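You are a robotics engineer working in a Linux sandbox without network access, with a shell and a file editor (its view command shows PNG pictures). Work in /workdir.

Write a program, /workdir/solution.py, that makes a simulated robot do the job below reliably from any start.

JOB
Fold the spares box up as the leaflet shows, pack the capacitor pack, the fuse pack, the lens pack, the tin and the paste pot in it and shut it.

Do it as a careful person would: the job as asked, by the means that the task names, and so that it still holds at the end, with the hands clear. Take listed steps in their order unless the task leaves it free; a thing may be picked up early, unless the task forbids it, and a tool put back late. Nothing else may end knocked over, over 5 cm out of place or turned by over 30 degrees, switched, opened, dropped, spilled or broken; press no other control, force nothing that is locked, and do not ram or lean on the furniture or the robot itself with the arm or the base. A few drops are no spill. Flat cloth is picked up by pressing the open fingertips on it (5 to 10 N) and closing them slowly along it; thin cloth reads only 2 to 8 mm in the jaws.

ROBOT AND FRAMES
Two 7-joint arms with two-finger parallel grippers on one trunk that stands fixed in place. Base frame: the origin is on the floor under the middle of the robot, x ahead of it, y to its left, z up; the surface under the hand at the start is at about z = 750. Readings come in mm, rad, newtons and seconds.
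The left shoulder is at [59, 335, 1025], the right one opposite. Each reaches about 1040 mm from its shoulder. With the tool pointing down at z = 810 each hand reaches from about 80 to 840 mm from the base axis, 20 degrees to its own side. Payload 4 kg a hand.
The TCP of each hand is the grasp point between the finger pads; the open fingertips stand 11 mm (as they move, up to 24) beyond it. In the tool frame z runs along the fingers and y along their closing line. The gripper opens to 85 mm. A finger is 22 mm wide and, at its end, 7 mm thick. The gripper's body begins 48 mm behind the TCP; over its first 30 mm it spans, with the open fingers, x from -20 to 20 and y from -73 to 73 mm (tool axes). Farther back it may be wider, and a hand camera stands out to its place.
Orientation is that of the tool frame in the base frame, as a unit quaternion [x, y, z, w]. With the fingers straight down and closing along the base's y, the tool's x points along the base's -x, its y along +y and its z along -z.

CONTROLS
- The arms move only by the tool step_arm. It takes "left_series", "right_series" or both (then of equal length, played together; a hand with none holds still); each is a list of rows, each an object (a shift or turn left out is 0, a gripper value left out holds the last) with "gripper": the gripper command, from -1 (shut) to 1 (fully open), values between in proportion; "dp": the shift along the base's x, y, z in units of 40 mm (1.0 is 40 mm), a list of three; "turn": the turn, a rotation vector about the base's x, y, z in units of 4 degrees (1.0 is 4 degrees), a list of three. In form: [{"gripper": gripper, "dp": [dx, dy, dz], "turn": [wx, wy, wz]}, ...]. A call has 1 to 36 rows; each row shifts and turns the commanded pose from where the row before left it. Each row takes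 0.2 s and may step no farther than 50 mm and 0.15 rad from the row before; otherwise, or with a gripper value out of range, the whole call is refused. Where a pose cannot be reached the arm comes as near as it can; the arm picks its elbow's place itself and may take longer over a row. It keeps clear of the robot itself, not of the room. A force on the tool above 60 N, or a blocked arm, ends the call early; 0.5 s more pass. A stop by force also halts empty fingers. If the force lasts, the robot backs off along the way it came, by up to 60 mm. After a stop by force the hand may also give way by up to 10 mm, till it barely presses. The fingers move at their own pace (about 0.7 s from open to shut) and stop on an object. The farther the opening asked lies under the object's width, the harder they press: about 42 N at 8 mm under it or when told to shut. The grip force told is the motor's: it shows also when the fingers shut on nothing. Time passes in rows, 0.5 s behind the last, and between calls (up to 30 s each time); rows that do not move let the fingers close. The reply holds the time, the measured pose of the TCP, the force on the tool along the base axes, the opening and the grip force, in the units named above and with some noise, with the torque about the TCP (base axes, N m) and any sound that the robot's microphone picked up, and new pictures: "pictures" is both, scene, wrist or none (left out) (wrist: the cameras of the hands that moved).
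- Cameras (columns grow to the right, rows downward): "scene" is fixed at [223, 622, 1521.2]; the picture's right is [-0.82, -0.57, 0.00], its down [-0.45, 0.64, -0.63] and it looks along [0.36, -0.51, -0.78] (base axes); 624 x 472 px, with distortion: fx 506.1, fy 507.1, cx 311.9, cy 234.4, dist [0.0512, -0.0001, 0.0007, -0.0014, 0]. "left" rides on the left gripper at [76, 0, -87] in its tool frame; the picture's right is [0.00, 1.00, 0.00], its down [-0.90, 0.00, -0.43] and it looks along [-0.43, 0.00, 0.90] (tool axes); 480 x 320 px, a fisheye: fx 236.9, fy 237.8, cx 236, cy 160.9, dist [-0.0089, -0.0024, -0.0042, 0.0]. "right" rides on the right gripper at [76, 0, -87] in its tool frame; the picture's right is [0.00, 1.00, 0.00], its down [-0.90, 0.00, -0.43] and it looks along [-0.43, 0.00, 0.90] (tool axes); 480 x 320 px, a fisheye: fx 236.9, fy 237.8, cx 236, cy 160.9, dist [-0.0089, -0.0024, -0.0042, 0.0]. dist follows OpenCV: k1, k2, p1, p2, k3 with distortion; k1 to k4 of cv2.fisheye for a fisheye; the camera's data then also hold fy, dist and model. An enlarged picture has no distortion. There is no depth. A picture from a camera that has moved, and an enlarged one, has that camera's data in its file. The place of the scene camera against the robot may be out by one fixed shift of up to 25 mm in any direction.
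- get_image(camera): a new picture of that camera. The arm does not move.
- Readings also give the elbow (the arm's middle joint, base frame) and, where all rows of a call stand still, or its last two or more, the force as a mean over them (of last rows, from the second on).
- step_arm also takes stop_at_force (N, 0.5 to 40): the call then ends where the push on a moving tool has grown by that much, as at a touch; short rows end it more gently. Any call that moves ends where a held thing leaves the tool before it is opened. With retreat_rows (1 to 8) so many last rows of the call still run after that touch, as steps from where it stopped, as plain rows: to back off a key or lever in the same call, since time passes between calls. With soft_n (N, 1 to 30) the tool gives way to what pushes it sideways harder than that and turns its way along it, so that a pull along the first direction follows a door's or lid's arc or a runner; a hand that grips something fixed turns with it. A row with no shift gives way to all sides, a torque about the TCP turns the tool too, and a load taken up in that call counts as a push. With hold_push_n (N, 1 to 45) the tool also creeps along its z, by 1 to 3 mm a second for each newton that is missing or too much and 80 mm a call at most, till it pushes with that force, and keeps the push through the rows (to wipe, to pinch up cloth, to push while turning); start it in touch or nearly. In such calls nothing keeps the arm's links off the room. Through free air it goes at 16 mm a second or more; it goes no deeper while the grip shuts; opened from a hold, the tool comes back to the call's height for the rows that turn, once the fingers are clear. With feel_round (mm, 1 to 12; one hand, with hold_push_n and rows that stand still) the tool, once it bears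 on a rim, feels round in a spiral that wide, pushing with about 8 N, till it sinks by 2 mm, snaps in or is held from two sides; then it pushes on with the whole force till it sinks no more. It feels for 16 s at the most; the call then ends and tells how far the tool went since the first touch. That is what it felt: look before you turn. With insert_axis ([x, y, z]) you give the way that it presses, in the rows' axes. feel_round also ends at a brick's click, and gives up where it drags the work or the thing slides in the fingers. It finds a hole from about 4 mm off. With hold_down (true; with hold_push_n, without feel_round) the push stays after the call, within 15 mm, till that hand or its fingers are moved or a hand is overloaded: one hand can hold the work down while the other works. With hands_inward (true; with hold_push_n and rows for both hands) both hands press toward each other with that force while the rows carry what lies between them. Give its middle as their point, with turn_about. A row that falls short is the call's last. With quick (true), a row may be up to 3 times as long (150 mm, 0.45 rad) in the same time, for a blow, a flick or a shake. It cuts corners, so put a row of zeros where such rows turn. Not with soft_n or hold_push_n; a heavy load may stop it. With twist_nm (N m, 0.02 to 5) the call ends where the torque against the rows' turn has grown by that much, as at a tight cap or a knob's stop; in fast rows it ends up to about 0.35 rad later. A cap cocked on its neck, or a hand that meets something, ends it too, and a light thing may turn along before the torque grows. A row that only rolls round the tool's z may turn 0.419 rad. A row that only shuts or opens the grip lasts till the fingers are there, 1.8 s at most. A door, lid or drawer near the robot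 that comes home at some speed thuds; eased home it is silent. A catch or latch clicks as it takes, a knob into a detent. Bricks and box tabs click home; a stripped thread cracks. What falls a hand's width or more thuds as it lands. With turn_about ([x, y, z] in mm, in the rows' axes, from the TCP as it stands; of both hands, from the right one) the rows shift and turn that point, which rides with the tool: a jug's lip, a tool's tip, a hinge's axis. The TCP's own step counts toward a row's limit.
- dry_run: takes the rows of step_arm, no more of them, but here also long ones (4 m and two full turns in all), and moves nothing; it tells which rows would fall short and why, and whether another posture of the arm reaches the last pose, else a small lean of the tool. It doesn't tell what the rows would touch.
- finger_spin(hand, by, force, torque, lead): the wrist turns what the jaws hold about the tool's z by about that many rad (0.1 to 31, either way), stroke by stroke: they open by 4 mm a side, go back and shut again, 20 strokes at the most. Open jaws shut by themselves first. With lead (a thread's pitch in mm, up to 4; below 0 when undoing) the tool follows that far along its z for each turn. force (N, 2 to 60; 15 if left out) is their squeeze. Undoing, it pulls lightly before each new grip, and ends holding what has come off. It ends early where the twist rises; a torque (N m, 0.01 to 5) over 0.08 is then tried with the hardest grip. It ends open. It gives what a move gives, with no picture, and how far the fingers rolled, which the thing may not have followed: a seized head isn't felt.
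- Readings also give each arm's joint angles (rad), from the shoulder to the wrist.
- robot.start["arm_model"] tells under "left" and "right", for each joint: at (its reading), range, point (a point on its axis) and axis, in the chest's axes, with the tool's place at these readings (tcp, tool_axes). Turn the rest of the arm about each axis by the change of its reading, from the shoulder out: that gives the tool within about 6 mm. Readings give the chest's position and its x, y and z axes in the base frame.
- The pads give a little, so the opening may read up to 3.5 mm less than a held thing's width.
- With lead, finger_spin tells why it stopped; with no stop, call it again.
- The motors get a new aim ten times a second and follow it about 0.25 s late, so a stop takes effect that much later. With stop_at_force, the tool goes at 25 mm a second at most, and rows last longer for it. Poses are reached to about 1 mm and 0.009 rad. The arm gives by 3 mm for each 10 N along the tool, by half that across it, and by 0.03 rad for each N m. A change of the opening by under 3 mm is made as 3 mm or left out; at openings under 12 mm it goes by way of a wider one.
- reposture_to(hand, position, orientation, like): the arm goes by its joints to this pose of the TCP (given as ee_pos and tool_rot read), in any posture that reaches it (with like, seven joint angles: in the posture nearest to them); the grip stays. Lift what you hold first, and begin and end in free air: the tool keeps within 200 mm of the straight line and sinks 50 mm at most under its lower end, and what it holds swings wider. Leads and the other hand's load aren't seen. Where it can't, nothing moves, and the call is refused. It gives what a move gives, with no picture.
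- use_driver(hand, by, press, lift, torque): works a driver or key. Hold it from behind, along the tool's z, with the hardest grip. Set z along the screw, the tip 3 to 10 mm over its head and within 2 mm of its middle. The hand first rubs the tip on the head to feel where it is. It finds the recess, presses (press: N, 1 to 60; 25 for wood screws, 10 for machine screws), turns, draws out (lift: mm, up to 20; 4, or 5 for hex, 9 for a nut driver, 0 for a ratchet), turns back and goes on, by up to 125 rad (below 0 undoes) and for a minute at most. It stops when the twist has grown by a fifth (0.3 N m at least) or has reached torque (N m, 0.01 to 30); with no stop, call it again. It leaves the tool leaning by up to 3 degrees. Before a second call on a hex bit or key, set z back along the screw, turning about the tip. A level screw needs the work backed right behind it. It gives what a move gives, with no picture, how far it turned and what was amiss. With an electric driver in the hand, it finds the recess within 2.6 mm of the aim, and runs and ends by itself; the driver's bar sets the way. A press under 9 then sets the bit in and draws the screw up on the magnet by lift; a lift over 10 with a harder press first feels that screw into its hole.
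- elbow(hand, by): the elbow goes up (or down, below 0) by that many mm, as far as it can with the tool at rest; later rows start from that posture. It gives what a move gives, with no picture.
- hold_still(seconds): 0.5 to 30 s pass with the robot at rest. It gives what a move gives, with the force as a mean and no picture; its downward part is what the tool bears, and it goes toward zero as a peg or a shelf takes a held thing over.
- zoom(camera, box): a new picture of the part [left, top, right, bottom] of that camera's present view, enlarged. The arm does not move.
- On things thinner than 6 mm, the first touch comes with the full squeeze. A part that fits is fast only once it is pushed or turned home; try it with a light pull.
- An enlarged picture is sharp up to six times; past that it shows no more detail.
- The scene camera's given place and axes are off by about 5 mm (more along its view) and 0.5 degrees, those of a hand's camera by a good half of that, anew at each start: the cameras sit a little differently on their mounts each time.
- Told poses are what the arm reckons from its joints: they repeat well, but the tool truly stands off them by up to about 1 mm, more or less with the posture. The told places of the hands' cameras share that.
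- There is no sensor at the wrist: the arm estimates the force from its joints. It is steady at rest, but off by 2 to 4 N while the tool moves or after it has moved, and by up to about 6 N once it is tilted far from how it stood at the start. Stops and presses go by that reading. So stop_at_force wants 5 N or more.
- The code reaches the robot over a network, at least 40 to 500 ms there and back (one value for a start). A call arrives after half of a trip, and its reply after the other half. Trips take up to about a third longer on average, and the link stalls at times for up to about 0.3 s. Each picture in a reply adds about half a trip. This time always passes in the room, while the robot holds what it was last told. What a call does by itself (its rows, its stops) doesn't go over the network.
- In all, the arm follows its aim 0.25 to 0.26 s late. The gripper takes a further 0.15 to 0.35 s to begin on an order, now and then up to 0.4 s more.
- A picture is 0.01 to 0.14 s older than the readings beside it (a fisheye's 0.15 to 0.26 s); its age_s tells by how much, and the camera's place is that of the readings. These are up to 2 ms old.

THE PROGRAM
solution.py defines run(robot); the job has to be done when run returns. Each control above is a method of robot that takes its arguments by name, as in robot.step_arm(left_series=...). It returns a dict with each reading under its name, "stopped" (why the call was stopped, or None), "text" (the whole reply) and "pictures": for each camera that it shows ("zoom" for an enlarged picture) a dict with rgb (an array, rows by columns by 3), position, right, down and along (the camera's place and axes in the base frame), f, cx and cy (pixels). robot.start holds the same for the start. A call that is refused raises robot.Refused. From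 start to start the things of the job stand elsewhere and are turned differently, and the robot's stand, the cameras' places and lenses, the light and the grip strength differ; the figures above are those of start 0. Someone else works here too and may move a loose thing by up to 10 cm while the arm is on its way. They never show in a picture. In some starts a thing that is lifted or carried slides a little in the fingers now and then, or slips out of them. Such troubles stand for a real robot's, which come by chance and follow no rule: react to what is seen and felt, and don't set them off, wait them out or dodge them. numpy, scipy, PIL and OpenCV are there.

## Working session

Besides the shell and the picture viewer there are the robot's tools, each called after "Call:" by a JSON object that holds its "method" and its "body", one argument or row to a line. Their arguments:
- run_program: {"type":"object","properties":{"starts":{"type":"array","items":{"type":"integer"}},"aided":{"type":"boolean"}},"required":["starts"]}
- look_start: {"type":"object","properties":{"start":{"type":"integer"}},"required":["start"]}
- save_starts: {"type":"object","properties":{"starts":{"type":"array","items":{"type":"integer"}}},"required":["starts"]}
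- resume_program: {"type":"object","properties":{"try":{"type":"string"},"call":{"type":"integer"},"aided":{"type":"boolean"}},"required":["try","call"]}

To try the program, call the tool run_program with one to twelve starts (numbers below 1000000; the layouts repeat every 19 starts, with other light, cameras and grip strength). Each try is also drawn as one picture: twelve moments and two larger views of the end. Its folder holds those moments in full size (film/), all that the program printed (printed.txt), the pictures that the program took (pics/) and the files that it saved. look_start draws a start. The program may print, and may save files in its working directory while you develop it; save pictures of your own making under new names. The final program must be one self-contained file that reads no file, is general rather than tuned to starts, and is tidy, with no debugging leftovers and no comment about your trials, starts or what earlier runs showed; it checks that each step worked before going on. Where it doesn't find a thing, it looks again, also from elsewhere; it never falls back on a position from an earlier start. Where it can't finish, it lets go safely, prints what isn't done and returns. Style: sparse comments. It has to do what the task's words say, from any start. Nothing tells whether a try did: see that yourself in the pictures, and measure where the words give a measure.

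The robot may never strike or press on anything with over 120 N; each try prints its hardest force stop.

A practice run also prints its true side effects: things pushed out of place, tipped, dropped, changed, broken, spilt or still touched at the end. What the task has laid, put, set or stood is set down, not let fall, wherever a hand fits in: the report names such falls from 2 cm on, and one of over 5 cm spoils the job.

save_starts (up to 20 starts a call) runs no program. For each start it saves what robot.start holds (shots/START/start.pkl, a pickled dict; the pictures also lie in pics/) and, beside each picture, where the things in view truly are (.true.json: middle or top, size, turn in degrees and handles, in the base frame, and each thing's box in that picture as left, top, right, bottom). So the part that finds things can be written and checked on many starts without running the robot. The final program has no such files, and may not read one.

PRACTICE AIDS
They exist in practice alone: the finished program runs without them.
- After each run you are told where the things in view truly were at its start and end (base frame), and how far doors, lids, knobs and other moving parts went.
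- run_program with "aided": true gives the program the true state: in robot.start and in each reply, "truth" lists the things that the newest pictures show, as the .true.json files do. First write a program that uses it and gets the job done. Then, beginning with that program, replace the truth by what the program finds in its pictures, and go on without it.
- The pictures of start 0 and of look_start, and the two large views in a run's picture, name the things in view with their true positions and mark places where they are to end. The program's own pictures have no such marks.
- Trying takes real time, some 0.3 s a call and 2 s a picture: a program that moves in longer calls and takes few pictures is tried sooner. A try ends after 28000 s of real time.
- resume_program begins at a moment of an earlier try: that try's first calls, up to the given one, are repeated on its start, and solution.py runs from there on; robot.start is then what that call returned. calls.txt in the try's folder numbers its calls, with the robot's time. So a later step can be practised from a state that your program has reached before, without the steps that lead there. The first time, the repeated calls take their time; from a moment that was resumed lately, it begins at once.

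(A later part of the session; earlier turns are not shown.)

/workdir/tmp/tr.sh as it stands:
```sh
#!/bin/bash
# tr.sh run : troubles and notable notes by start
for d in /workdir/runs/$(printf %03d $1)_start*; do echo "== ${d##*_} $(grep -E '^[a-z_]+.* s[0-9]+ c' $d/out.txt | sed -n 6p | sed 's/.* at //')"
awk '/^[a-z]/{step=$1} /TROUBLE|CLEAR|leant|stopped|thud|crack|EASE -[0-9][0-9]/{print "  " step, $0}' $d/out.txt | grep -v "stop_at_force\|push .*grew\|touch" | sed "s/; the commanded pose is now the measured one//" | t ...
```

Call:
{"method": "run_program", "body": {
  "starts": [100,101,102,103,104,105,106,107,108,109],
  "aided": true
}}

```text
start 100: the program ran to its end; ended at 667 s after 392 calls; force stops 0; side effects: none; picture: runs/049_start100/film.png
truly, at the start (base frame, mm): spares box middle [378.0, 228.0, 752.0], turned -83.0 degrees; capacitor pack middle [455.0, -95.0, 767.0], turned 54.0 degrees; spares box inside top [380.0, 228.0, 753.0], turned -83.0 degrees; fuse pack middle [581.0, -213.0, 764.0], turned 61.0 degrees; lens pack middle [543.0, -115.0, 765.0], turned 52.0 degrees; tin middle [506.0, -171.0, 764.0], turned 63.0 degrees; paste pot middle [618.0, -155.0, 766.0], turned 63.0 degrees; black parts tray middle [526.0, -141.0, 755.0], turned 57.0 degrees; spares box back wall middle [472.0, 240.0, 752.0], turned to -0.0 degrees (shut 90.0, open 0.0); spares box right back ear middle [487.0, 117.0, 752.0], turned to 0.0 degrees (shut 90.0, open 0.0); spares box right lid wing middle [578.0, 138.0, 752.0], turned to 0.0 degrees (shut 90.0, open 0.0); spares box lid middle [560.0, 251.0, 752.0], turned to -0.0 degrees (shut 90.0, open 0.0); spares box right side middle [394.0, 105.0, 752.0], turned to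 0.0 degrees (shut 90.0, open 0.0); spares box lid flap middle [644.0, 262.0, 752.0], turned to -0.0 degrees (shut 90.0, open 0.0); spares box left lid wing middle [549.0, 364.0, 752.0], turned to 0.0 degrees (shut 90.0, open 0.0); spares box left back ear middle [456.0, 363.0, 752.0], turned to 0.0 degrees (shut 90.0, open 0.0)
truly, at the end (base frame, mm): spares box middle [441.0, 165.0, 752.0], turned -10.0 degrees; spares box inside top [441.0, 166.0, 753.0], turned -10.0 degrees; spares box back wall middle [454.0, 236.0, 774.0], turned to 87.6 degrees (shut 90.0, open 0.0); black parts tray middle [526.0, -141.0, 755.0], turned 57.0 degrees; yellow cloth middle [654.0, 572.0, 772.0], its own corners [[544.0, 541.0, 751.0], [668.0, 535.0, 751.0], [698.0, 652.0, 751.0], [625.0, 518.0, 772.0]], 18% lying open; spares box left lid wing middle [347.0, 187.0, 776.0], turned to 92.4 degrees (shut 90.0, open 0.0); spares box left side middle [341.0, 183.0, 774.0], turned to 89.6 degrees (shut 90.0, open 0.0); spares box lid middle [442.0, 171.0, 793.0], turned to 95.0 degrees (shut 90.0, open 0.0); spares box right lid wing middle [537.0, 152.0, 776.0], turned to 90.1 degrees (shut 90.0, open 0.0)
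truly, parts that move: spares box back wall turns from 90 (shut) to 0 (open) degrees: -0 at the start, -0.3 to 90.6 on the way, 87.6 at the end; spares box right back ear turns from 90 (shut) to 0 (open) degrees: 0 at the start, -72.4 to 162.6 on the way, 89.4 at the end; spares box right lid wing turns from 90 (shut) to 0 (open) degrees: 0 at the start, 0 to 154.5 on the way, 90.1 at the end; spares box lid turns from 90 (shut) to 0 (open) degrees: -0 at the start, -0.1 to 95 on the way, 95 at the end; spares box right side turns from 90 (shut) to 0 (open) degrees: 0 at the start, 0 to 158.8 on the way, 90.1 at the end; spares box lid flap turns from 90 (shut) to 0 (open) degrees: -0 at the start, -0.9 to 102.9 on the way, 84.4 at the end; spares box left lid wing turns from 90 (shut) to 0 (open) degrees: 0 at the start, 0 to 158.4 on the way, 92.4 at the end; spares box left back ear turns from 90 (shut) to 0 (open) degrees: 0 at the start, -72.8 to 160.6 on the way, 89.4 at the end

start 101: the program ran to its end; ended at 678 s after 401 calls; force stops 0; side effects: none; picture: runs/049_start101/film.png
truly, at the start (base frame, mm): spares box middle [476.0, 196.0, 752.0], turned -31.0 degrees; capacitor pack middle [591.0, -153.0, 767.0], turned -105.0 degrees; spares box inside top [477.0, 198.0, 753.0], turned -31.0 degrees; fuse pack middle [431.0, -88.0, 764.0], turned -98.0 degrees; lens pack middle [502.0, -166.0, 765.0], turned -107.0 degrees; tin middle [515.0, -101.0, 764.0], turned -96.0 degrees; paste pot middle [417.0, -156.0, 766.0], turned -96.0 degrees; spares box right side middle [582.0, 131.0, 752.0], turned to -0.0 degrees (shut 90.0, open 0.0); spares box right front ear middle [532.0, 49.0, 752.0], turned to -0.0 degrees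 (shut 90.0, open 0.0); black parts tray middle [508.0, -136.0, 755.0], turned -102.0 degrees; spares box front wall middle [427.0, 116.0, 752.0], turned to -0.0 degrees (shut 90.0, open 0.0); spares box wall top middle [414.0, 94.0, 752.0], turned to 0.0 degrees (shut 90.0, open 0.0); spares box right back ear middle [631.0, 212.0, 752.0], turned to 0.0 degrees (shut 90.0, open 0.0); spares box inner wall middle [400.0, 72.0, 752.0], turned to 0.0 degrees (shut 90.0, open 0.0); spares box back wall middle [525.0, 277.0, 752.0], turned to -0.0 degrees (shut 90.0, open 0.0); spares box left side middle [370.0, 261.0, 752.0], turned to 0.0 degrees (shut 90.0, open 0.0)
truly, at the end (base frame, mm): spares box middle [457.0, 154.0, 752.0], turned -40.0 degrees; spares box inside top [458.0, 155.0, 753.0], turned -40.0 degrees; spares box left back ear middle [443.0, 255.0, 774.0], turned to 89.4 degrees (shut 90.0, open 0.0); spares box left lid wing middle [385.0, 220.0, 780.0], turned to 89.1 degrees (shut 90.0, open 0.0); spares box left side middle [379.0, 219.0, 774.0], turned to 90.2 degrees (shut 90.0, open 0.0); black parts tray middle [508.0, -136.0, 755.0], turned -102.0 degrees; spares box back wall middle [504.0, 209.0, 774.0], turned to 87.1 degrees (shut 90.0, open 0.0); spares box lid middle [461.0, 159.0, 797.0], turned to 92.6 degrees (shut 90.0, open 0.0); yellow cloth middle [704.0, 522.0, 772.0], its own corners [[594.0, 491.0, 751.0], [717.0, 486.0, 751.0], [748.0, 603.0, 751.0], [675.0, 468.0, 772.0]], 18% lying open
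truly, parts that move: spares box right side turns from 90 (shut) to 0 (open) degrees: -0 at the start, -0 to 158.9 on the way, 89.6 at the end; spares box right front ear turns from 90 (shut) to 0 (open) degrees: -0 at the start, -72.7 to 157.9 on the way, 89.6 at the end; spares box front wall turns from 90 (shut) to 0 (open) degrees: -0 at the start, -0 to 90.6 on the way, 89.4 at the end; spares box wall top turns from 90 (shut) to 0 (open) degrees: 0 at the start, 0 to 99.1 on the way, 88.5 at the end; spares box right back ear turns from 90 (shut) to 0 (open) degrees: 0 at the start, -72.7 to 160.6 on the way, 89.3 at the end; spares box inner wall turns from 90 (shut) to 0 (open) degrees: 0 at the start, 0 to 109.4 on the way, 92.1 at the end; spares box back wall turns from 90 (shut) to 0 (open) degrees: -0 at the start, -0.1 to 90.6 on the way, 87.1 at the end; spares box left side turns from 90 (shut) to 0 (open) degrees: 0 at the start, 0 to 158.5 on the way, 90.2 at the end

start 102: the program ran to its end; ended at 814 s after 426 calls; force stops 0; side effects: none; picture: runs/049_start102/film.png
truly, at the start (base frame, mm): spares box middle [541.0, 219.0, 752.0], turned -67.0 degrees; capacitor pack middle [548.0, -220.0, 767.0], turned 122.0 degrees; spares box inside top [542.0, 220.0, 753.0], turned -67.0 degrees; fuse pack middle [705.0, -146.0, 764.0], turned 129.0 degrees; lens pack middle [600.0, -145.0, 765.0], turned 120.0 degrees; tin middle [639.0, -200.0, 764.0], turned 131.0 degrees; paste pot middle [665.0, -90.0, 766.0], turned 131.0 degrees; spares box front wall middle [454.0, 183.0, 752.0], turned to -0.0 degrees (shut 90.0, open 0.0); spares box back wall middle [628.0, 255.0, 752.0], turned to 0.0 degrees (shut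 90.0, open 0.0); spares box left side middle [493.0, 334.0, 752.0], turned to 0.0 degrees (shut 90.0, open 0.0); spares box wall top middle [430.0, 173.0, 752.0], turned to 0.0 degrees (shut 90.0, open 0.0); spares box right side middle [588.0, 104.0, 752.0], turned to 0.0 degrees (shut 90.0, open 0.0); spares box inner wall middle [406.0, 163.0, 752.0], turned to 0.0 degrees (shut 90.0, open 0.0); spares box left front ear middle [404.0, 296.0, 752.0], turned to -0.0 degrees (shut 90.0, open 0.0); spares box left back ear middle [579.0, 369.0, 752.0], turned to 0.0 degrees (shut 90.0, open 0.0); spares box right front ear middle [499.0, 67.0, 752.0], turned to -0.0 degrees (shut 90.0, open 0.0)
truly, at the end (base frame, mm): spares box inside top [480.0, 73.0, 753.0], turned -5.0 degrees; black parts tray middle [618.0, -170.0, 755.0], turned 125.0 degrees; spares box wall top middle [473.0, 3.0, 797.0], turned to 89.5 degrees (shut 90.0, open 0.0); spares box back wall middle [486.0, 144.0, 774.0], turned to 87.2 degrees (shut 90.0, open 0.0); spares box front wall middle [473.0, 0.0, 774.0], turned to 89.4 degrees (shut 90.0, open 0.0)
truly, parts that move: spares box front wall turns from 90 (shut) to 0 (open) degrees: -0 at the start, -0 to 90.5 on the way, 89.4 at the end; spares box back wall turns from 90 (shut) to 0 (open) degrees: 0 at the start, -0.5 to 90.6 on the way, 87.2 at the end; spares box left side turns from 90 (shut) to 0 (open) degrees: 0 at the start, 0 to 158 on the way, 90.6 at the end; spares box wall top turns from 90 (shut) to 0 (open) degrees: 0 at the start, 0 to 99.1 on the way, 89.5 at the end; spares box right side turns from 90 (shut) to 0 (open) degrees: 0 at the start, 0 to 159.2 on the way, 89.7 at the end; spares box inner wall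 turns from 90 (shut) to 0 (open) degrees: 0 at the start, 0 to 108.8 on the way, 91 at the end; spares box left front ear turns from 90 (shut) to 0 (open) degrees: -0 at the start, -70 to 156.8 on the way, 89.6 at the end; spares box left back ear turns from 90 (shut) to 0 (open) degrees: 0 at the start, -70 to 162.1 on the way, 89.4 at the end

start 103: the program ran to its end; ended at 718 s after 396 calls; force stops 0; side effects: none; picture: runs/049_start103/film.png
truly, at the start (base frame, mm): spares box middle [543.0, 195.0, 752.0], turned -102.0 degrees; capacitor pack middle [461.0, -104.0, 767.0], turned 93.0 degrees; spares box inside top [545.0, 195.0, 753.0], turned -102.0 degrees; fuse pack middle [634.0, -116.0, 764.0], turned 100.0 degrees; lens pack middle [542.0, -64.0, 765.0], turned 91.0 degrees; tin middle [550.0, -130.0, 764.0], turned 102.0 degrees; paste pot middle [626.0, -47.0, 766.0], turned 102.0 degrees; spares box front wall middle [451.0, 214.0, 752.0], turned to -0.0 degrees (shut 90.0, open 0.0); spares box wall top middle [426.0, 220.0, 752.0], turned to -0.0 degrees (shut 90.0, open 0.0); spares box inner wall middle [401.0, 225.0, 752.0], turned to 0.0 degrees (shut 90.0, open 0.0); black parts tray middle [546.0, -94.0, 755.0], turned 96.0 degrees; spares box left front ear middle [474.0, 336.0, 752.0], turned to -0.0 degrees (shut 90.0, open 0.0); spares box left side middle [569.0, 316.0, 752.0], turned to 0.0 degrees (shut 90.0, open 0.0); spares box back wall middle [636.0, 175.0, 752.0], turned to -0.0 degrees (shut 90.0, open 0.0); spares box right front ear middle [423.0, 93.0, 752.0], turned to -0.0 degrees (shut 90.0, open 0.0); spares box right side middle [518.0, 73.0, 752.0], turned to 0.0 degrees (shut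 90.0, open 0.0)
truly, at the end (base frame, mm): spares box inside top [460.0, 161.0, 753.0], turned -16.0 degrees; spares box left back ear middle [406.0, 247.0, 774.0], turned to 89.4 degrees (shut 90.0, open 0.0); spares box back wall middle [480.0, 229.0, 774.0], turned to 87.1 degrees (shut 90.0, open 0.0); spares box left lid wing middle [368.0, 191.0, 780.0], turned to 91.8 degrees (shut 90.0, open 0.0); spares box left side middle [362.0, 188.0, 774.0], turned to 89.9 degrees (shut 90.0, open 0.0); spares box lid middle [462.0, 166.0, 797.0], turned to 92.4 degrees (shut 90.0, open 0.0); black parts tray middle [546.0, -94.0, 755.0], turned 96.0 degrees
truly, parts that move: spares box front wall turns from 90 (shut) to 0 (open) degrees: -0 at the start, -0 to 90.6 on the way, 89.3 at the end; spares box wall top turns from 90 (shut) to 0 (open) degrees: -0 at the start, -0 to 99.3 on the way, 88.6 at the end; spares box inner wall turns from 90 (shut) to 0 (open) degrees: 0 at the start, 0 to 109 on the way, 90.6 at the end; spares box left front ear turns from 90 (shut) to 0 (open) degrees: -0 at the start, -73.1 to 157.2 on the way, 89.6 at the end; spares box left side turns from 90 (shut) to 0 (open) degrees: 0 at the start, 0 to 159 on the way, 89.9 at the end; spares box back wall turns from 90 (shut) to 0 (open) degrees: -0 at the start, -0.2 to 90.6 on the way, 87.1 at the end; spares box right front ear turns from 90 (shut) to 0 (open) degrees: -0 at the start, -73.8 to 157.6 on the way, 89.6 at the end; spares box right side turns from 90 (shut) to 0 (open) degrees: 0 at the start, 0 to 159.3 on the way, 89.8 at the end

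start 104: the program ran to its end; ended at 688 s after 395 calls; force stops 0; side effects: none; picture: runs/049_start104/film.png
truly, at the start (base frame, mm): spares box middle [425.0, 140.0, 752.0], turned -33.0 degrees; capacitor pack middle [446.0, -188.0, 767.0], turned -65.0 degrees; spares box inside top [426.0, 142.0, 753.0], turned -33.0 degrees; fuse pack middle [281.0, -240.0, 764.0], turned -58.0 degrees; lens pack middle [386.0, -255.0, 765.0], turned -67.0 degrees; tin middle [354.0, -196.0, 764.0], turned -56.0 degrees; paste pot middle [314.0, -301.0, 766.0], turned -56.0 degrees; spares box right front ear middle [475.0, -9.0, 752.0], turned to -0.0 degrees (shut 90.0, open 0.0); spares box right side middle [528.0, 72.0, 752.0], turned to -0.0 degrees (shut 90.0, open 0.0); spares box front wall middle [373.0, 62.0, 752.0], turned to -0.0 degrees (shut 90.0, open 0.0); spares box wall top middle [358.0, 40.0, 752.0], turned to -0.0 degrees (shut 90.0, open 0.0); spares box inner wall middle [344.0, 19.0, 752.0], turned to 0.0 degrees (shut 90.0, open 0.0); spares box right back ear middle [580.0, 150.0, 752.0], turned to 0.0 degrees (shut 90.0, open 0.0); spares box back wall middle [477.0, 219.0, 752.0], turned to -0.0 degrees (shut 90.0, open 0.0); spares box left front ear middle [268.0, 128.0, 752.0], turned to 0.0 degrees (shut 90.0, open 0.0); spares box left side middle [321.0, 209.0, 752.0], turned to 0.0 degrees (shut 90.0, open 0.0)
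truly, at the end (base frame, mm): spares box inside top [475.0, 87.0, 753.0], turned -11.0 degrees; black parts tray middle [371.0, -227.0, 755.0], turned -62.0 degrees; yellow cloth middle [654.0, 472.0, 772.0], its own corners [[544.0, 441.0, 751.0], [667.0, 436.0, 751.0], [698.0, 553.0, 751.0], [625.0, 418.0, 772.0]], 18% lying open; spares box back wall middle [488.0, 157.0, 774.0], turned to 87.1 degrees (shut 90.0, open 0.0); spares box wall top middle [462.0, 18.0, 797.0], turned to 85.4 degrees (shut 90.0, open 0.0)
truly, parts that move: spares box right front ear turns from 90 (shut) to 0 (open) degrees: -0 at the start, -74.7 to 158.1 on the way, 89.6 at the end; spares box right side turns from 90 (shut) to 0 (open) degrees: -0 at the start, -0 to 159.5 on the way, 89.6 at the end; spares box front wall turns from 90 (shut) to 0 (open) degrees: -0 at the start, -0 to 90.6 on the way, 89.4 at the end; spares box wall top turns from 90 (shut) to 0 (open) degrees: -0 at the start, -0 to 98.9 on the way, 85.4 at the end; spares box inner wall turns from 90 (shut) to 0 (open) degrees: 0 at the start, 0 to 109 on the way, 95.1 at the end; spares box right back ear turns from 90 (shut) to 0 (open) degrees: 0 at the start, -74.6 to 158.4 on the way, 89.3 at the end; spares box back wall turns from 90 (shut) to 0 (open) degrees: -0 at the start, -0.1 to 90.6 on the way, 87.1 at the end; spares box left front ear turns from 90 (shut) to 0 (open) degrees: 0 at the start, -72 to 159.9 on the way, 89.6 at the end

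start 105: the program ran to its end; ended at 676 s after 395 calls; force stops 0; side effects: none; picture: runs/049_start105/film.png
truly, at the start (base frame, mm): spares box middle [509.0, 153.0, 752.0], turned -91.0 degrees; capacitor pack middle [700.0, -227.0, 767.0], turned -133.0 degrees; spares box inside top [511.0, 153.0, 753.0], turned -91.0 degrees; fuse pack middle [591.0, -93.0, 764.0], turned -126.0 degrees; lens pack middle [616.0, -195.0, 765.0], turned -135.0 degrees; tin middle [659.0, -144.0, 764.0], turned -124.0 degrees; paste pot middle [546.0, -146.0, 766.0], turned -124.0 degrees; spares box front wall middle [415.0, 154.0, 752.0], turned to -0.0 degrees (shut 90.0, open 0.0); spares box wall top middle [389.0, 155.0, 752.0], turned to -0.0 degrees (shut 90.0, open 0.0); spares box right front ear middle [411.0, 30.0, 752.0], turned to -0.0 degrees (shut 90.0, open 0.0); spares box right side middle [508.0, 29.0, 752.0], turned to 0.0 degrees (shut 90.0, open 0.0); spares box inner wall middle [364.0, 155.0, 752.0], turned to -0.0 degrees (shut 90.0, open 0.0); black parts tray middle [636.0, -172.0, 755.0], turned -130.0 degrees; spares box back wall middle [604.0, 152.0, 752.0], turned to -0.0 degrees (shut 90.0, open 0.0); spares box right back ear middle [601.0, 28.0, 752.0], turned to 0.0 degrees (shut 90.0, open 0.0); spares box left front ear middle [414.0, 278.0, 752.0], turned to -0.0 degrees (shut 90.0, open 0.0)
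truly, at the end (base frame, mm): spares box inside top [499.0, 119.0, 753.0], turned -10.0 degrees; spares box back wall middle [512.0, 189.0, 774.0], turned to 87.1 degrees (shut 90.0, open 0.0); black parts tray middle [637.0, -174.0, 755.0], turned -130.0 degrees; spares box left lid wing middle [405.0, 139.0, 780.0], turned to 93.3 degrees (shut 90.0, open 0.0); spares box left side middle [399.0, 136.0, 774.0], turned to 89.8 degrees (shut 90.0, open 0.0); spares box lid middle [500.0, 125.0, 797.0], turned to 92.6 degrees (shut 90.0, open 0.0)
truly, parts that move: spares box front wall turns from 90 (shut) to 0 (open) degrees: -0 at the start, -0 to 90.6 on the way, 89.3 at the end; spares box wall top turns from 90 (shut) to 0 (open) degrees: -0 at the start, -0 to 98.9 on the way, 91.1 at the end; spares box right front ear turns from 90 (shut) to 0 (open) degrees: -0 at the start, -73.9 to 157.7 on the way, 89.6 at the end; spares box right side turns from 90 (shut) to 0 (open) degrees: 0 at the start, 0 to 159.3 on the way, 89.6 at the end; spares box inner wall turns from 90 (shut) to 0 (open) degrees: -0 at the start, -0 to 108.8 on the way, 88.1 at the end; spares box back wall turns from 90 (shut) to 0 (open) degrees: -0 at the start, -0.4 to 90.6 on the way, 87.1 at the end; spares box right back ear turns from 90 (shut) to 0 (open) degrees: 0 at the start, -73.9 to 160.8 on the way, 89.4 at the end; spares box left front ear turns from 90 (shut) to 0 (open) degrees: -0 at the start, -73.9 to 157 on the way, 89.6 at the end

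start 106: the program ran to its end; ended at 810 s after 397 calls; force stops 0; side effects: none; picture: runs/049_start106/film.png
truly, at the start (base frame, mm): spares box middle [546.0, 248.0, 752.0], turned 14.0 degrees; capacitor pack middle [478.0, -234.0, 767.0], turned -176.0 degrees; spares box inside top [546.0, 250.0, 753.0], turned 14.0 degrees; fuse pack middle [489.0, -62.0, 764.0], turned -169.0 degrees; lens pack middle [438.0, -153.0, 765.0], turned -178.0 degrees; tin middle [504.0, -146.0, 764.0], turned -167.0 degrees; paste pot middle [421.0, -70.0, 766.0], turned -167.0 degrees; black parts tray middle [468.0, -150.0, 755.0], turned -173.0 degrees; spares box front wall middle [568.0, 157.0, 752.0], turned to -0.0 degrees (shut 90.0, open 0.0); spares box left side middle [425.0, 219.0, 752.0], turned to -0.0 degrees (shut 90.0, open 0.0); spares box left front ear middle [448.0, 125.0, 752.0], turned to -0.0 degrees (shut 90.0, open 0.0); spares box wall top middle [574.0, 131.0, 752.0], turned to 0.0 degrees (shut 90.0, open 0.0); spares box inner wall middle [580.0, 107.0, 752.0], turned to 0.0 degrees (shut 90.0, open 0.0); spares box back wall middle [524.0, 340.0, 752.0], turned to 0.0 degrees (shut 90.0, open 0.0); spares box left back ear middle [404.0, 310.0, 752.0], turned to 0.0 degrees (shut 90.0, open 0.0); spares box right side middle [667.0, 278.0, 752.0], turned to 0.0 degrees (shut 90.0, open 0.0)
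truly, at the end (base frame, mm): spares box inside top [454.0, 172.0, 753.0], turned -40.0 degrees; black parts tray middle [468.0, -150.0, 755.0], turned -173.0 degrees; spares box left side middle [375.0, 236.0, 774.0], turned to 90.5 degrees (shut 90.0, open 0.0); spares box back wall middle [500.0, 226.0, 774.0], turned to 87.4 degrees (shut 90.0, open 0.0); spares box lid middle [457.0, 176.0, 793.0], turned to 95.4 degrees (shut 90.0, open 0.0); yellow cloth middle [704.0, 572.0, 772.0], its own corners [[594.0, 541.0, 751.0], [717.0, 536.0, 751.0], [748.0, 653.0, 751.0], [675.0, 518.0, 772.0]], 18% lying open; spares box wall top middle [408.0, 118.0, 796.0], turned to 92.8 degrees (shut 90.0, open 0.0); spares box lid flap middle [414.0, 124.0, 772.0], turned to 84.1 degrees (shut 90.0, open 0.0)
truly, parts that move: spares box front wall turns from 90 (shut) to 0 (open) degrees: -0 at the start, -0 to 90.6 on the way, 89.4 at the end; spares box left side turns from 90 (shut) to 0 (open) degrees: -0 at the start, -0 to 157.1 on the way, 90.5 at the end; spares box left front ear turns from 90 (shut) to 0 (open) degrees: -0 at the start, -67.6 to 159.1 on the way, 89.6 at the end; spares box wall top turns from 90 (shut) to 0 (open) degrees: 0 at the start, 0 to 99.1 on the way, 92.8 at the end; spares box inner wall turns from 90 (shut) to 0 (open) degrees: 0 at the start, 0 to 108.5 on the way, 86.3 at the end; spares box back wall turns from 90 (shut) to 0 (open) degrees: 0 at the start, -0.3 to 90.6 on the way, 87.4 at the end; spares box left back ear turns from 90 (shut) to 0 (open) degrees: 0 at the start, -67.6 to 162.2 on the way, 89.4 at the end; spares box right side turns from 90 (shut) to 0 (open) degrees: 0 at the start, 0 to 159.3 on the way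, 90.1 at the end

start 107: the program ran to its end; ended at 688 s after 394 calls; force stops 0; side effects: none; picture: runs/049_start107/film.png
truly, at the start (base frame, mm): spares box middle [528.0, 169.0, 752.0], turned 108.0 degrees; capacitor pack middle [535.0, -265.0, 767.0], turned 172.0 degrees; spares box inside top [527.0, 169.0, 753.0], turned 108.0 degrees; fuse pack middle [580.0, -98.0, 764.0], turned 179.0 degrees; lens pack middle [511.0, -177.0, 765.0], turned 170.0 degrees; tin middle [578.0, -183.0, 764.0], turned -179.0 degrees; paste pot middle [512.0, -92.0, 766.0], turned -179.0 degrees; spares box back wall middle [439.0, 140.0, 752.0], turned to -0.0 degrees (shut 90.0, open 0.0); spares box right side middle [489.0, 287.0, 752.0], turned to 0.0 degrees (shut 90.0, open 0.0); spares box front wall middle [618.0, 199.0, 752.0], turned to -0.0 degrees (shut 90.0, open 0.0); spares box right back ear middle [400.0, 257.0, 752.0], turned to 0.0 degrees (shut 90.0, open 0.0); spares box wall top middle [642.0, 207.0, 752.0], turned to -0.0 degrees (shut 90.0, open 0.0); spares box left side middle [567.0, 51.0, 752.0], turned to 0.0 degrees (shut 90.0, open 0.0); spares box right front ear middle [581.0, 317.0, 752.0], turned to -0.0 degrees (shut 90.0, open 0.0); spares box inner wall middle [666.0, 215.0, 752.0], turned to -0.0 degrees (shut 90.0, open 0.0); spares box left back ear middle [478.0, 22.0, 752.0], turned to 0.0 degrees (shut 90.0, open 0.0)
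truly, at the end (base frame, mm): spares box middle [454.0, 143.0, 752.0], turned -40.0 degrees; spares box inside top [455.0, 144.0, 753.0], turned -40.0 degrees; black parts tray middle [542.0, -180.0, 755.0], turned 175.0 degrees; spares box left lid wing middle [383.0, 208.0, 780.0], turned to 90.9 degrees (shut 90.0, open 0.0); spares box left side middle [376.0, 208.0, 774.0], turned to 89.3 degrees (shut 90.0, open 0.0); spares box back wall middle [501.0, 199.0, 774.0], turned to 87.1 degrees (shut 90.0, open 0.0); yellow cloth middle [704.0, 522.0, 772.0], its own corners [[594.0, 491.0, 751.0], [718.0, 485.0, 751.0], [748.0, 602.0, 751.0], [675.0, 468.0, 772.0]], 18% lying open; spares box lid middle [459.0, 148.0, 797.0], turned to 92.5 degrees (shut 90.0, open 0.0)
truly, parts that move: spares box back wall turns from 90 (shut) to 0 (open) degrees: -0 at the start, -0.4 to 90.6 on the way, 87.1 at the end; spares box right side turns from 90 (shut) to 0 (open) degrees: 0 at the start, 0 to 158.8 on the way, 91 at the end; spares box front wall turns from 90 (shut) to 0 (open) degrees: -0 at the start, -0 to 90.6 on the way, 89.3 at the end; spares box right back ear turns from 90 (shut) to 0 (open) degrees: 0 at the start, -72.3 to 160.9 on the way, 89.4 at the end; spares box wall top turns from 90 (shut) to 0 (open) degrees: -0 at the start, -0 to 98.9 on the way, 90.5 at the end; spares box left side turns from 90 (shut) to 0 (open) degrees: 0 at the start, 0 to 158.2 on the way, 89.3 at the end; spares box right front ear turns from 90 (shut) to 0 (open) degrees: -0 at the start, -72.4 to 158.8 on the way, 89.6 at the end; spares box inner wall turns from 90 (shut) to 0 (open) degrees: -0 at the start, -0 to 108.8 on the way, 88.7 at the end

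start 108: the program ran to its end; ended at 724 s after 396 calls; force stops 0; side effects: none; picture: runs/049_start108/film.png
truly, at the start (base frame, mm): spares box middle [453.0, 224.0, 752.0], turned -14.0 degrees; capacitor pack middle [484.0, -84.0, 767.0], turned 8.0 degrees; spares box inside top [453.0, 226.0, 753.0], turned -14.0 degrees; fuse pack middle [487.0, -257.0, 764.0], turned 15.0 degrees; lens pack middle [531.0, -162.0, 765.0], turned 6.0 degrees; tin middle [465.0, -175.0, 764.0], turned 17.0 degrees; paste pot middle [555.0, -244.0, 766.0], turned 17.0 degrees; spares box right side middle [573.0, 193.0, 752.0], turned to -0.0 degrees (shut 90.0, open 0.0); black parts tray middle [501.0, -168.0, 755.0], turned 11.0 degrees; spares box back wall middle [476.0, 315.0, 752.0], turned to 0.0 degrees (shut 90.0, open 0.0); spares box front wall middle [429.0, 133.0, 752.0], turned to 0.0 degrees (shut 90.0, open 0.0); spares box right back ear middle [596.0, 284.0, 752.0], turned to 0.0 degrees (shut 90.0, open 0.0); spares box right front ear middle [549.0, 100.0, 752.0], turned to -0.0 degrees (shut 90.0, open 0.0); spares box wall top middle [423.0, 108.0, 752.0], turned to 0.0 degrees (shut 90.0, open 0.0); spares box inner wall middle [417.0, 83.0, 752.0], turned to 0.0 degrees (shut 90.0, open 0.0); spares box left side middle [332.0, 255.0, 752.0], turned to 0.0 degrees (shut 90.0, open 0.0)
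truly, at the end (base frame, mm): spares box inside top [444.0, 151.0, 753.0], turned -16.0 degrees; black parts tray middle [501.0, -168.0, 755.0], turned 11.0 degrees; spares box back wall middle [464.0, 219.0, 774.0], turned to 87.1 degrees (shut 90.0, open 0.0); yellow cloth middle [654.0, 572.0, 772.0], its own corners [[544.0, 541.0, 751.0], [668.0, 535.0, 751.0], [698.0, 652.0, 751.0], [625.0, 518.0, 772.0]], 18% lying open; spares box left lid wing middle [352.0, 181.0, 780.0], turned to 91.8 degrees (shut 90.0, open 0.0); spares box left side middle [346.0, 178.0, 774.0], turned to 90.7 degrees (shut 90.0, open 0.0); spares box lid middle [445.0, 156.0, 797.0], turned to 92.5 degrees (shut 90.0, open 0.0)
truly, parts that move: spares box right side turns from 90 (shut) to 0 (open) degrees: -0 at the start, -0 to 158.9 on the way, 89.3 at the end; spares box back wall turns from 90 (shut) to 0 (open) degrees: 0 at the start, -0.4 to 90.6 on the way, 87.1 at the end; spares box front wall turns from 90 (shut) to 0 (open) degrees: 0 at the start, 0 to 90.6 on the way, 89.3 at the end; spares box right back ear turns from 90 (shut) to 0 (open) degrees: 0 at the start, -72.5 to 158 on the way, 89.3 at the end; spares box right front ear turns from 90 (shut) to 0 (open) degrees: -0 at the start, -72.5 to 156.1 on the way, 89.6 at the end; spares box wall top turns from 90 (shut) to 0 (open) degrees: 0 at the start, 0 to 99.1 on the way, 88.7 at the end; spares box inner wall turns from 90 (shut) to 0 (open) degrees: 0 at the start, 0 to 108.6 on the way, 90.5 at the end; spares box left side turns from 90 (shut) to 0 (open) degrees: 0 at the start, 0 to 158.4 on the way, 90.7 at the end

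start 109: the program ran to its end; ended at 772 s after 399 calls; force stops 0; side effects: none; picture: runs/049_start109/film.png
truly, at the start (base frame, mm): spares box middle [571.0, 53.0, 752.0], turned -42.0 degrees; capacitor pack middle [595.0, -361.0, 767.0], turned -159.0 degrees; spares box inside top [572.0, 54.0, 753.0], turned -42.0 degrees; fuse pack middle [553.0, -194.0, 764.0], turned -152.0 degrees; lens pack middle [532.0, -297.0, 765.0], turned -161.0 degrees; tin middle [593.0, -269.0, 764.0], turned -150.0 degrees; paste pot middle [491.0, -222.0, 766.0], turned -150.0 degrees; spares box left front ear middle [414.0, 65.0, 752.0], turned to 0.0 degrees (shut 90.0, open 0.0); spares box front wall middle [507.0, -17.0, 752.0], turned to -0.0 degrees (shut 90.0, open 0.0); spares box wall top middle [490.0, -36.0, 752.0], turned to 0.0 degrees (shut 90.0, open 0.0); spares box left side middle [479.0, 137.0, 752.0], turned to 0.0 degrees (shut 90.0, open 0.0); spares box inner wall middle [473.0, -55.0, 752.0], turned to 0.0 degrees (shut 90.0, open 0.0); spares box left back ear middle [542.0, 206.0, 752.0], turned to 0.0 degrees (shut 90.0, open 0.0); spares box back wall middle [634.0, 123.0, 752.0], turned to 0.0 degrees (shut 90.0, open 0.0); black parts tray middle [560.0, -284.0, 755.0], turned -156.0 degrees; spares box right front ear middle [597.0, -102.0, 752.0], turned to -0.0 degrees (shut 90.0, open 0.0)
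truly, at the end (base frame, mm): spares box inside top [482.0, 68.0, 753.0], turned -6.0 degrees; black parts tray middle [560.0, -284.0, 755.0], turned -156.0 degrees; spares box wall top middle [475.0, -2.0, 796.0], turned to 93.6 degrees (shut 90.0, open 0.0); spares box front wall middle [474.0, -6.0, 774.0], turned to 89.4 degrees (shut 90.0, open 0.0); spares box back wall middle [489.0, 138.0, 774.0], turned to 87.1 degrees (shut 90.0, open 0.0)
truly, parts that move: spares box left front ear turns from 90 (shut) to 0 (open) degrees: 0 at the start, -70.7 to 152.1 on the way, 89.6 at the end; spares box front wall turns from 90 (shut) to 0 (open) degrees: -0 at the start, -0 to 90.6 on the way, 89.4 at the end; spares box wall top turns from 90 (shut) to 0 (open) degrees: 0 at the start, 0 to 99.2 on the way, 93.6 at the end; spares box left side turns from 90 (shut) to 0 (open) degrees: 0 at the start, 0 to 158.2 on the way, 90.2 at the end; spares box inner wall turns from 90 (shut) to 0 (open) degrees: 0 at the start, 0 to 108.5 on the way, 85.5 at the end; spares box left back ear turns from 90 (shut) to 0 (open) degrees: 0 at the start, -70.6 to 160.6 on the way, 89.4 at the end; spares box back wall turns from 90 (shut) to 0 (open) degrees: 0 at the start, -0.4 to 90.6 on the way, 87.1 at the end; spares box right front ear turns from 90 (shut) to 0 (open) degrees: -0 at the start, -73.9 to 157.1 on the way, 89.6 at the end
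```

```bash
cd /workdir; cp solution.py runs/sol_049.py; tmp/tr.sh 49; cat runs/049_start*/printed.txt | head; for s in 100 106 101; do grep -A30 "^shut_lid" runs/049_start$s/out.txt | cut -c1-200; done; ls runs/049_start100/film
```

```text
== start100 [437. 165.] -10
== start101 [453. 153.] -40
 raise_side[2] CLEAR 3 at 2 of 3 press 858
 raise_side[2] CLEAR 1 at 0 of 1 hold 872
 raise_side[2] CLEAR 1 at 0 of 1 hold 872
 lock_front note c154 t277: ['stopped in row 5 (right hand): the held thing left the tool']
== start102 [475.  70.] -5
 lock_front note c146 t288: ['the right upper arm leant on something, up to 28 N', 'stopped in row 9 (right hand): the arm was blocked']
 lock_front TROUBLE c146: stopped in row 9 (right hand): the arm was blocked
 lock_front note c147 t289: ['the right upper arm leant on something, up to 24 N']
== start103 [455. 158.] -15
== start104 [470.  85.] -10
 new EASE -24 right at 4 of 5 find_box 822
 new EASE -10 right at 2 of 5 find_box 822
== start105 [495. 116.] -10
== start106 [451. 170.] -40
== start107 [452. 142.] -40
 new EASE -13 right at 4 of 5 find_box 822
 shut_lid EASE -29 right at 0 of 1 shut_lid 1273
 shut_lid EASE -26 right at 0 of 1 shut_lid 1275
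 shut_lid EASE -26 right at 1 of 4 shut_lid 1282
== start108 [440. 148.] -16
 new EASE -30 right at 4 of 5 find_box 822
 new EASE -15 right at 2 of 5 find_box 822
== start109 [477.  64.] -4
shut_lid s22 c366 t615 at [442. 168.] -10
  ELBOW c368 right 86->62
   #38 c371 rl q0.94 mv [-1.4  0.5] -0.5 err [-0.3  1.6] -0.1 wt 80/91 iw 100/88 (0.3s)
   #39 c389 lr q0.95,0.94 mv [ 1.1 -4.3] -0.4 err [ 0.5 -0.6] -0.7 wt 80/91 iw 100/88 bw 85/88 l 93/95 f 86/84 (0.6s)
shut_lid s22 c372 t750 at [456. 172.] -40
  EASE 1 left at 2 of 5 approach 848
   #38 c376 rl q0.98 mv [-1.4 -0.8] -0.3 err [0.1 1. ] 0.1 wt 80/94 iw 100/86 (0.3s)
   #39 c394 lr q0.90,0.87 mv [ 0.2 -1.1] -0.1 err [0. 2.] -0.3 wt 80/93 iw 100/86 bw 89/87 l 92/95 f 86/84 (0.5s)
shut_lid s22 c376 t629 at [457. 153.] -40
   #38 c380 rl q0.97 mv [-0.8  0.5] -0.3 err [-0.1  0.1] 0.2 wt 80/87 iw 100/92 (0.2s)
  EASE -3 right at 0 of 1 shut_lid 1275
  EASE 1 right at 1 of 4 shut_lid 1282
   #39 c398 lr q0.90,0.90 mv [0.6 0.1] 0.1 err [ 0.3 -0.1] 0.5 wt 80/88 iw 100/92 bw 87/87 l 90/93 f 86/85 (0.5s)
00_0s.png
01_30s.png
02_58s.png
03_96s.png
04_127s.png
05_166s.png
06_207s.png
07_261s.png
08_323s.png
09_443s.png
10_550s.png
11_667s.png
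```

```bash
cd /workdir && cat tmp/lg.sh tmp/el.py; tmp/lg.sh 49 102 138 152 j | cut -c1-230; for s in 100 101 102 103 104 105 106 107 108 109; do n=$(grep -A60 "^shut_lid" runs/049_start$s/out.txt | grep "lr q" | tail -1 | sed 's/.* c\([0-9]*\) .*/\1/'); grep -E "^c($((n-7))|$((n-6))|$((n-5))) " runs/049_start$s/log.txt | sed 's/.*| //; s/ j.*//' | tr '\n' ' '; echo; done
```

```text
#!/bin/bash
# lg.sh run start from to
grep -E '^c[0-9]+ ' /workdir/runs/$(printf %03d $1)_start$2/log.txt | awk -v a=$3 -v b=$4 '{n=substr($1,2)+0; if(n>=a&&n<=b) print}' | tr -s ' ' | sed 's/\[ /[/g' | if [ -n "$5" ]; then cat; else sed -E 's/ j\[[^]]*\]//g'; fi
import sys,re,glob,numpy as np,collections
ext=collections.defaultdict(list)
for d in sorted(glob.glob('/workdir/runs/%03d_start*'%int(sys.argv[1]))):
    step=''
    for l in open(d+'/log.txt'):
        if re.match(r'## [a-z_]+\S* .*s\d+ c',l): step=re.split(r'[ \[]',l)[1]
        js=re.findall(r'j\[([^]]*)\]',l)
        if len(js)==2 and l[0]=='c':
            for h,j,m in zip('LR',js,(1,-1)):
                q=np.radians([float(x) for x in j.split()]); y=m*335+420.8*np.sin(q[1])*np.sin(-m*q[0])
                ext[h,step].append((round(abs(y)),d.split('start')[1],l.split()[0]))
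for k,v in ext.items():
    best={}
    for y,s,c in v: best[s]=max(best.get(s,(0,)),(y,c))
    top=sorted(((y,s,c) for s,(y,c) in best.items()),reverse=True)
    if top[0][0]>365: print(k,' '.join('%d(%s,%s)'%t for t in top[:int(sys.argv[2]) if len(sys.argv)>2 else 4]))
c138 t273.6 [-19.3 16.6 7.1] w0.0 F[-1.8 3.3 30.9] j[8 42 -6 115 -58 28 -49] | [1.5 -44.4 23.2] w0.0 F[1.8 7.4 12.1] j[52 47 19 86 -19 49 -29]
c139 t276.1 [-19.3 16.5 7.1] w0.0 F[-1.9 3.4 31. ] j[8 42 -6 115 -58 28 -49] | [0.3 -50.1 99.6] w0.0 F[-0.1 -1.8 0.1] j[52 41 21 82 -16 60 -32]
c140 t278.1 [-19.3 16.5 7.1] w0.0 F[-1.4 2.5 30.8] j[8 42 -6 115 -58 28 -48] | [20.1 -118.9 118.9] w0.0 F[-0.9 -1. -1.5] j[46 36 21 87 -14 59 -25]
c141 t279.4 [-19.2 16.5 7.1] w0.0 F[-1.4 2.5 30.7] j[8 42 -6 115 -58 28 -48] | [20.1 -118.9 119.1] w0.0 F[-0.9 -1.1 -1.5] j[46 36 21 87 -14 59 -25]
c142 t279.4 [-19.2 16.5 7.1] w0.0 F[-1.4 2.5 30.7] j[8 42 -6 115 -58 28 -48] | [20.1 -118.9 119.1] w0.0 F[-0.9 -1.1 -1.5] j[46 36 21 87 -14 59 -25]
c143 t282.6 [-18.6 17.7 7.1] w0.0 F[-1.5 2.5 30.8] j[8 42 -6 115 -58 28 -48] | [19.8 -119.6 118.5] w0.0 F[-1.3 -0.2 -1.1] j[46 36 21 87 -14 59 -25]
c144 t283.9 [-18.6 17.7 7.1] w0.0 F[-1.4 2.5 30.8] j[8 42 -6 115 -58 28 -48] | [19.8 -119.6 118.5] w0.0 F[-1.2 -0.3 -1.1] j[46 36 21 87 -14 59 -25]
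c145 t283.9 [-18.6 17.7 7.1] w0.0 F[-1.4 2.5 30.8] j[8 42 -6 115 -58 28 -48] | [19.8 -119.6 118.5] w0.0 F[-1.2 -0.3 -1.1] j[46 36 21 87 -14 59 -25]
c146 t287.7 [-18.2 17. 7.7] w0.0 F[0.3 3. 3.3] j[7 42 -6 115 -58 28 -48] | [0.3 -107.8 88.1] w76.4 F[0.4 -1.3 1.2] j[-18 51 -58 133 -29 -30 6]
c147 t289.2 [-18.1 16.9 7.7] w0.0 F[0.3 3.3 3.7] j[7 42 -6 116 -58 28 -48] | [0.6 -110.3 129.7] w79.1 F[-1.4 -1.5 -0.1] j[-21 42 -60 132 -33 -20 6]
c148 t291.4 [-18.2 17. 129. ] w0.0 F[0.8 2.1 -0.3] j[14 26 3 111 -44 45 -69] | [0.9 -110.6 129.7] w79.1 F[-1.3 -2. 0. ] j[-21 42 -59 132 -33 -20 6]
c149 t296.4 [-125.2 413.3 249.6] w0.0 F[0.3 1. 0.6] j[-17 8 12 102 -2 70 28] | [-63.9 -436.3 249.4] w0.0 F[-0.4 -1. -0.7] j[-27 5 -23 106 2 69 4]
c150 t298.2 [-125.2 413.3 249.5] w0.0 F[0.2 1. 0.6] j[-17 8 12 102 -2 70 28] | [-63.9 -436.3 249.4] w0.0 F[-0.4 -0.9 -0.7] j[-27 5 -23 106 2 69 4]
c151 t302.9 [10.6 192. 279.2] w0.0 F[0.4 1. 0.4] j[19 19 14 82 -5 80 -114] | [33.4 -109.6 279.2] w0.0 F[-0.2 -2.1 0.7] j[24 32 -17 63 9 87 -125]
c152 t304.2 [10.5 192. 279.3] w0.0 F[0.3 1. 0.5] j[19 19 14 82 -5 80 -114] | [33.3 -109.8 279.4] w0.0 F[-0.2 -2.2 0.6] j[24 32 -17 63 9 87 -125]
[ -0.1 -52.7  78.8] w0.0 F[ 1.8  0.2 -0.1] [  0.3 -53.4  42.6] w0.0 F[0.7 3.3 3.2] [  0.3 -53.6  42.5] w0.0 F[0.8 3.  3.1] 
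[ -0.1 -53.7  79.3] w0.0 F[ 2.5 -0.5 -0.2] [ -0.4 -54.4  49. ] w0.0 F[ 0.  -5.5 12.2] [ -0.4 -54.3  48.9] w0.0 F[-0.2 -5.2 12. ] 
[ -1.2 -52.2  80.3] w0.0 F[-0.2 -4.1  0.3] [ -0.6 -54.6  46.9] w0.0 F[-2.  -3.7 10.7] [ -0.5 -54.4  46.9] w0.0 F[-1.9 -3.4 10.6] 
[ -1.3 -53.6  79.5] w0.0 F[-0.4 -1.4  2.2] [ -1.2 -55.3  48.7] w0.0 F[-2.9 -3.6 13. ] [ -1.1 -54.8  48.7] w0.0 F[-2.8 -3.  12.9] 
[ -0.2 -53.2  79.8] w0.0 F[ 1.2 -0.6 -3.6] [ -0.1 -54.   49.5] w0.0 F[-1.9 -1.7 11.8] [ -0.  -53.8  49.5] w0.0 F[-1.6 -1.5 11.5] 
[ -0.6 -53.2  79.8] w0.0 F[ 2.5 -0.5  0.3] [ -0.  -54.6  48.7] w0.0 F[-0.  -3.2 12.5] [  0.1 -54.3  48.6] w0.0 F[ 0.4 -2.7 12.3] 
[  0.  -52.4  80.2] w0.0 F[ 0.3  0.1 -1.2] [  0.  -53.   43.1] w0.0 F[0.4 2.8 2.3] [  0.  -53.2  42.9] w0.0 F[0.5 2.5 2.4] 
[ -1.4 -53.7  79.7] w0.0 F[ 0.8 -0.   0.6] [ -0.8 -54.4  48.7] w0.0 F[ 0.4 -3.1 10.7] [ -0.8 -54.2  48.7] w0.0 F[ 0.4 -2.8 10.9] 
[ -0.5 -54.   80. ] w0.0 F[ 0.7 -0.5  0. ] [ -0.1 -54.9  49.1] w0.0 F[-0.6 -2.9 12.3] [ -0.1 -55.   49.1] w0.0 F[-0.5 -1.8 12.4] 
[ -0.7 -54.   80.3] w0.0 F[-0.2  0.6  1.2] [ -0.7 -55.2  48.7] w0.0 F[-2.5 -1.7 13.9] [ -0.6 -55.2  48.7] w0.0 F[-2.5 -1.6 13.8] 
```

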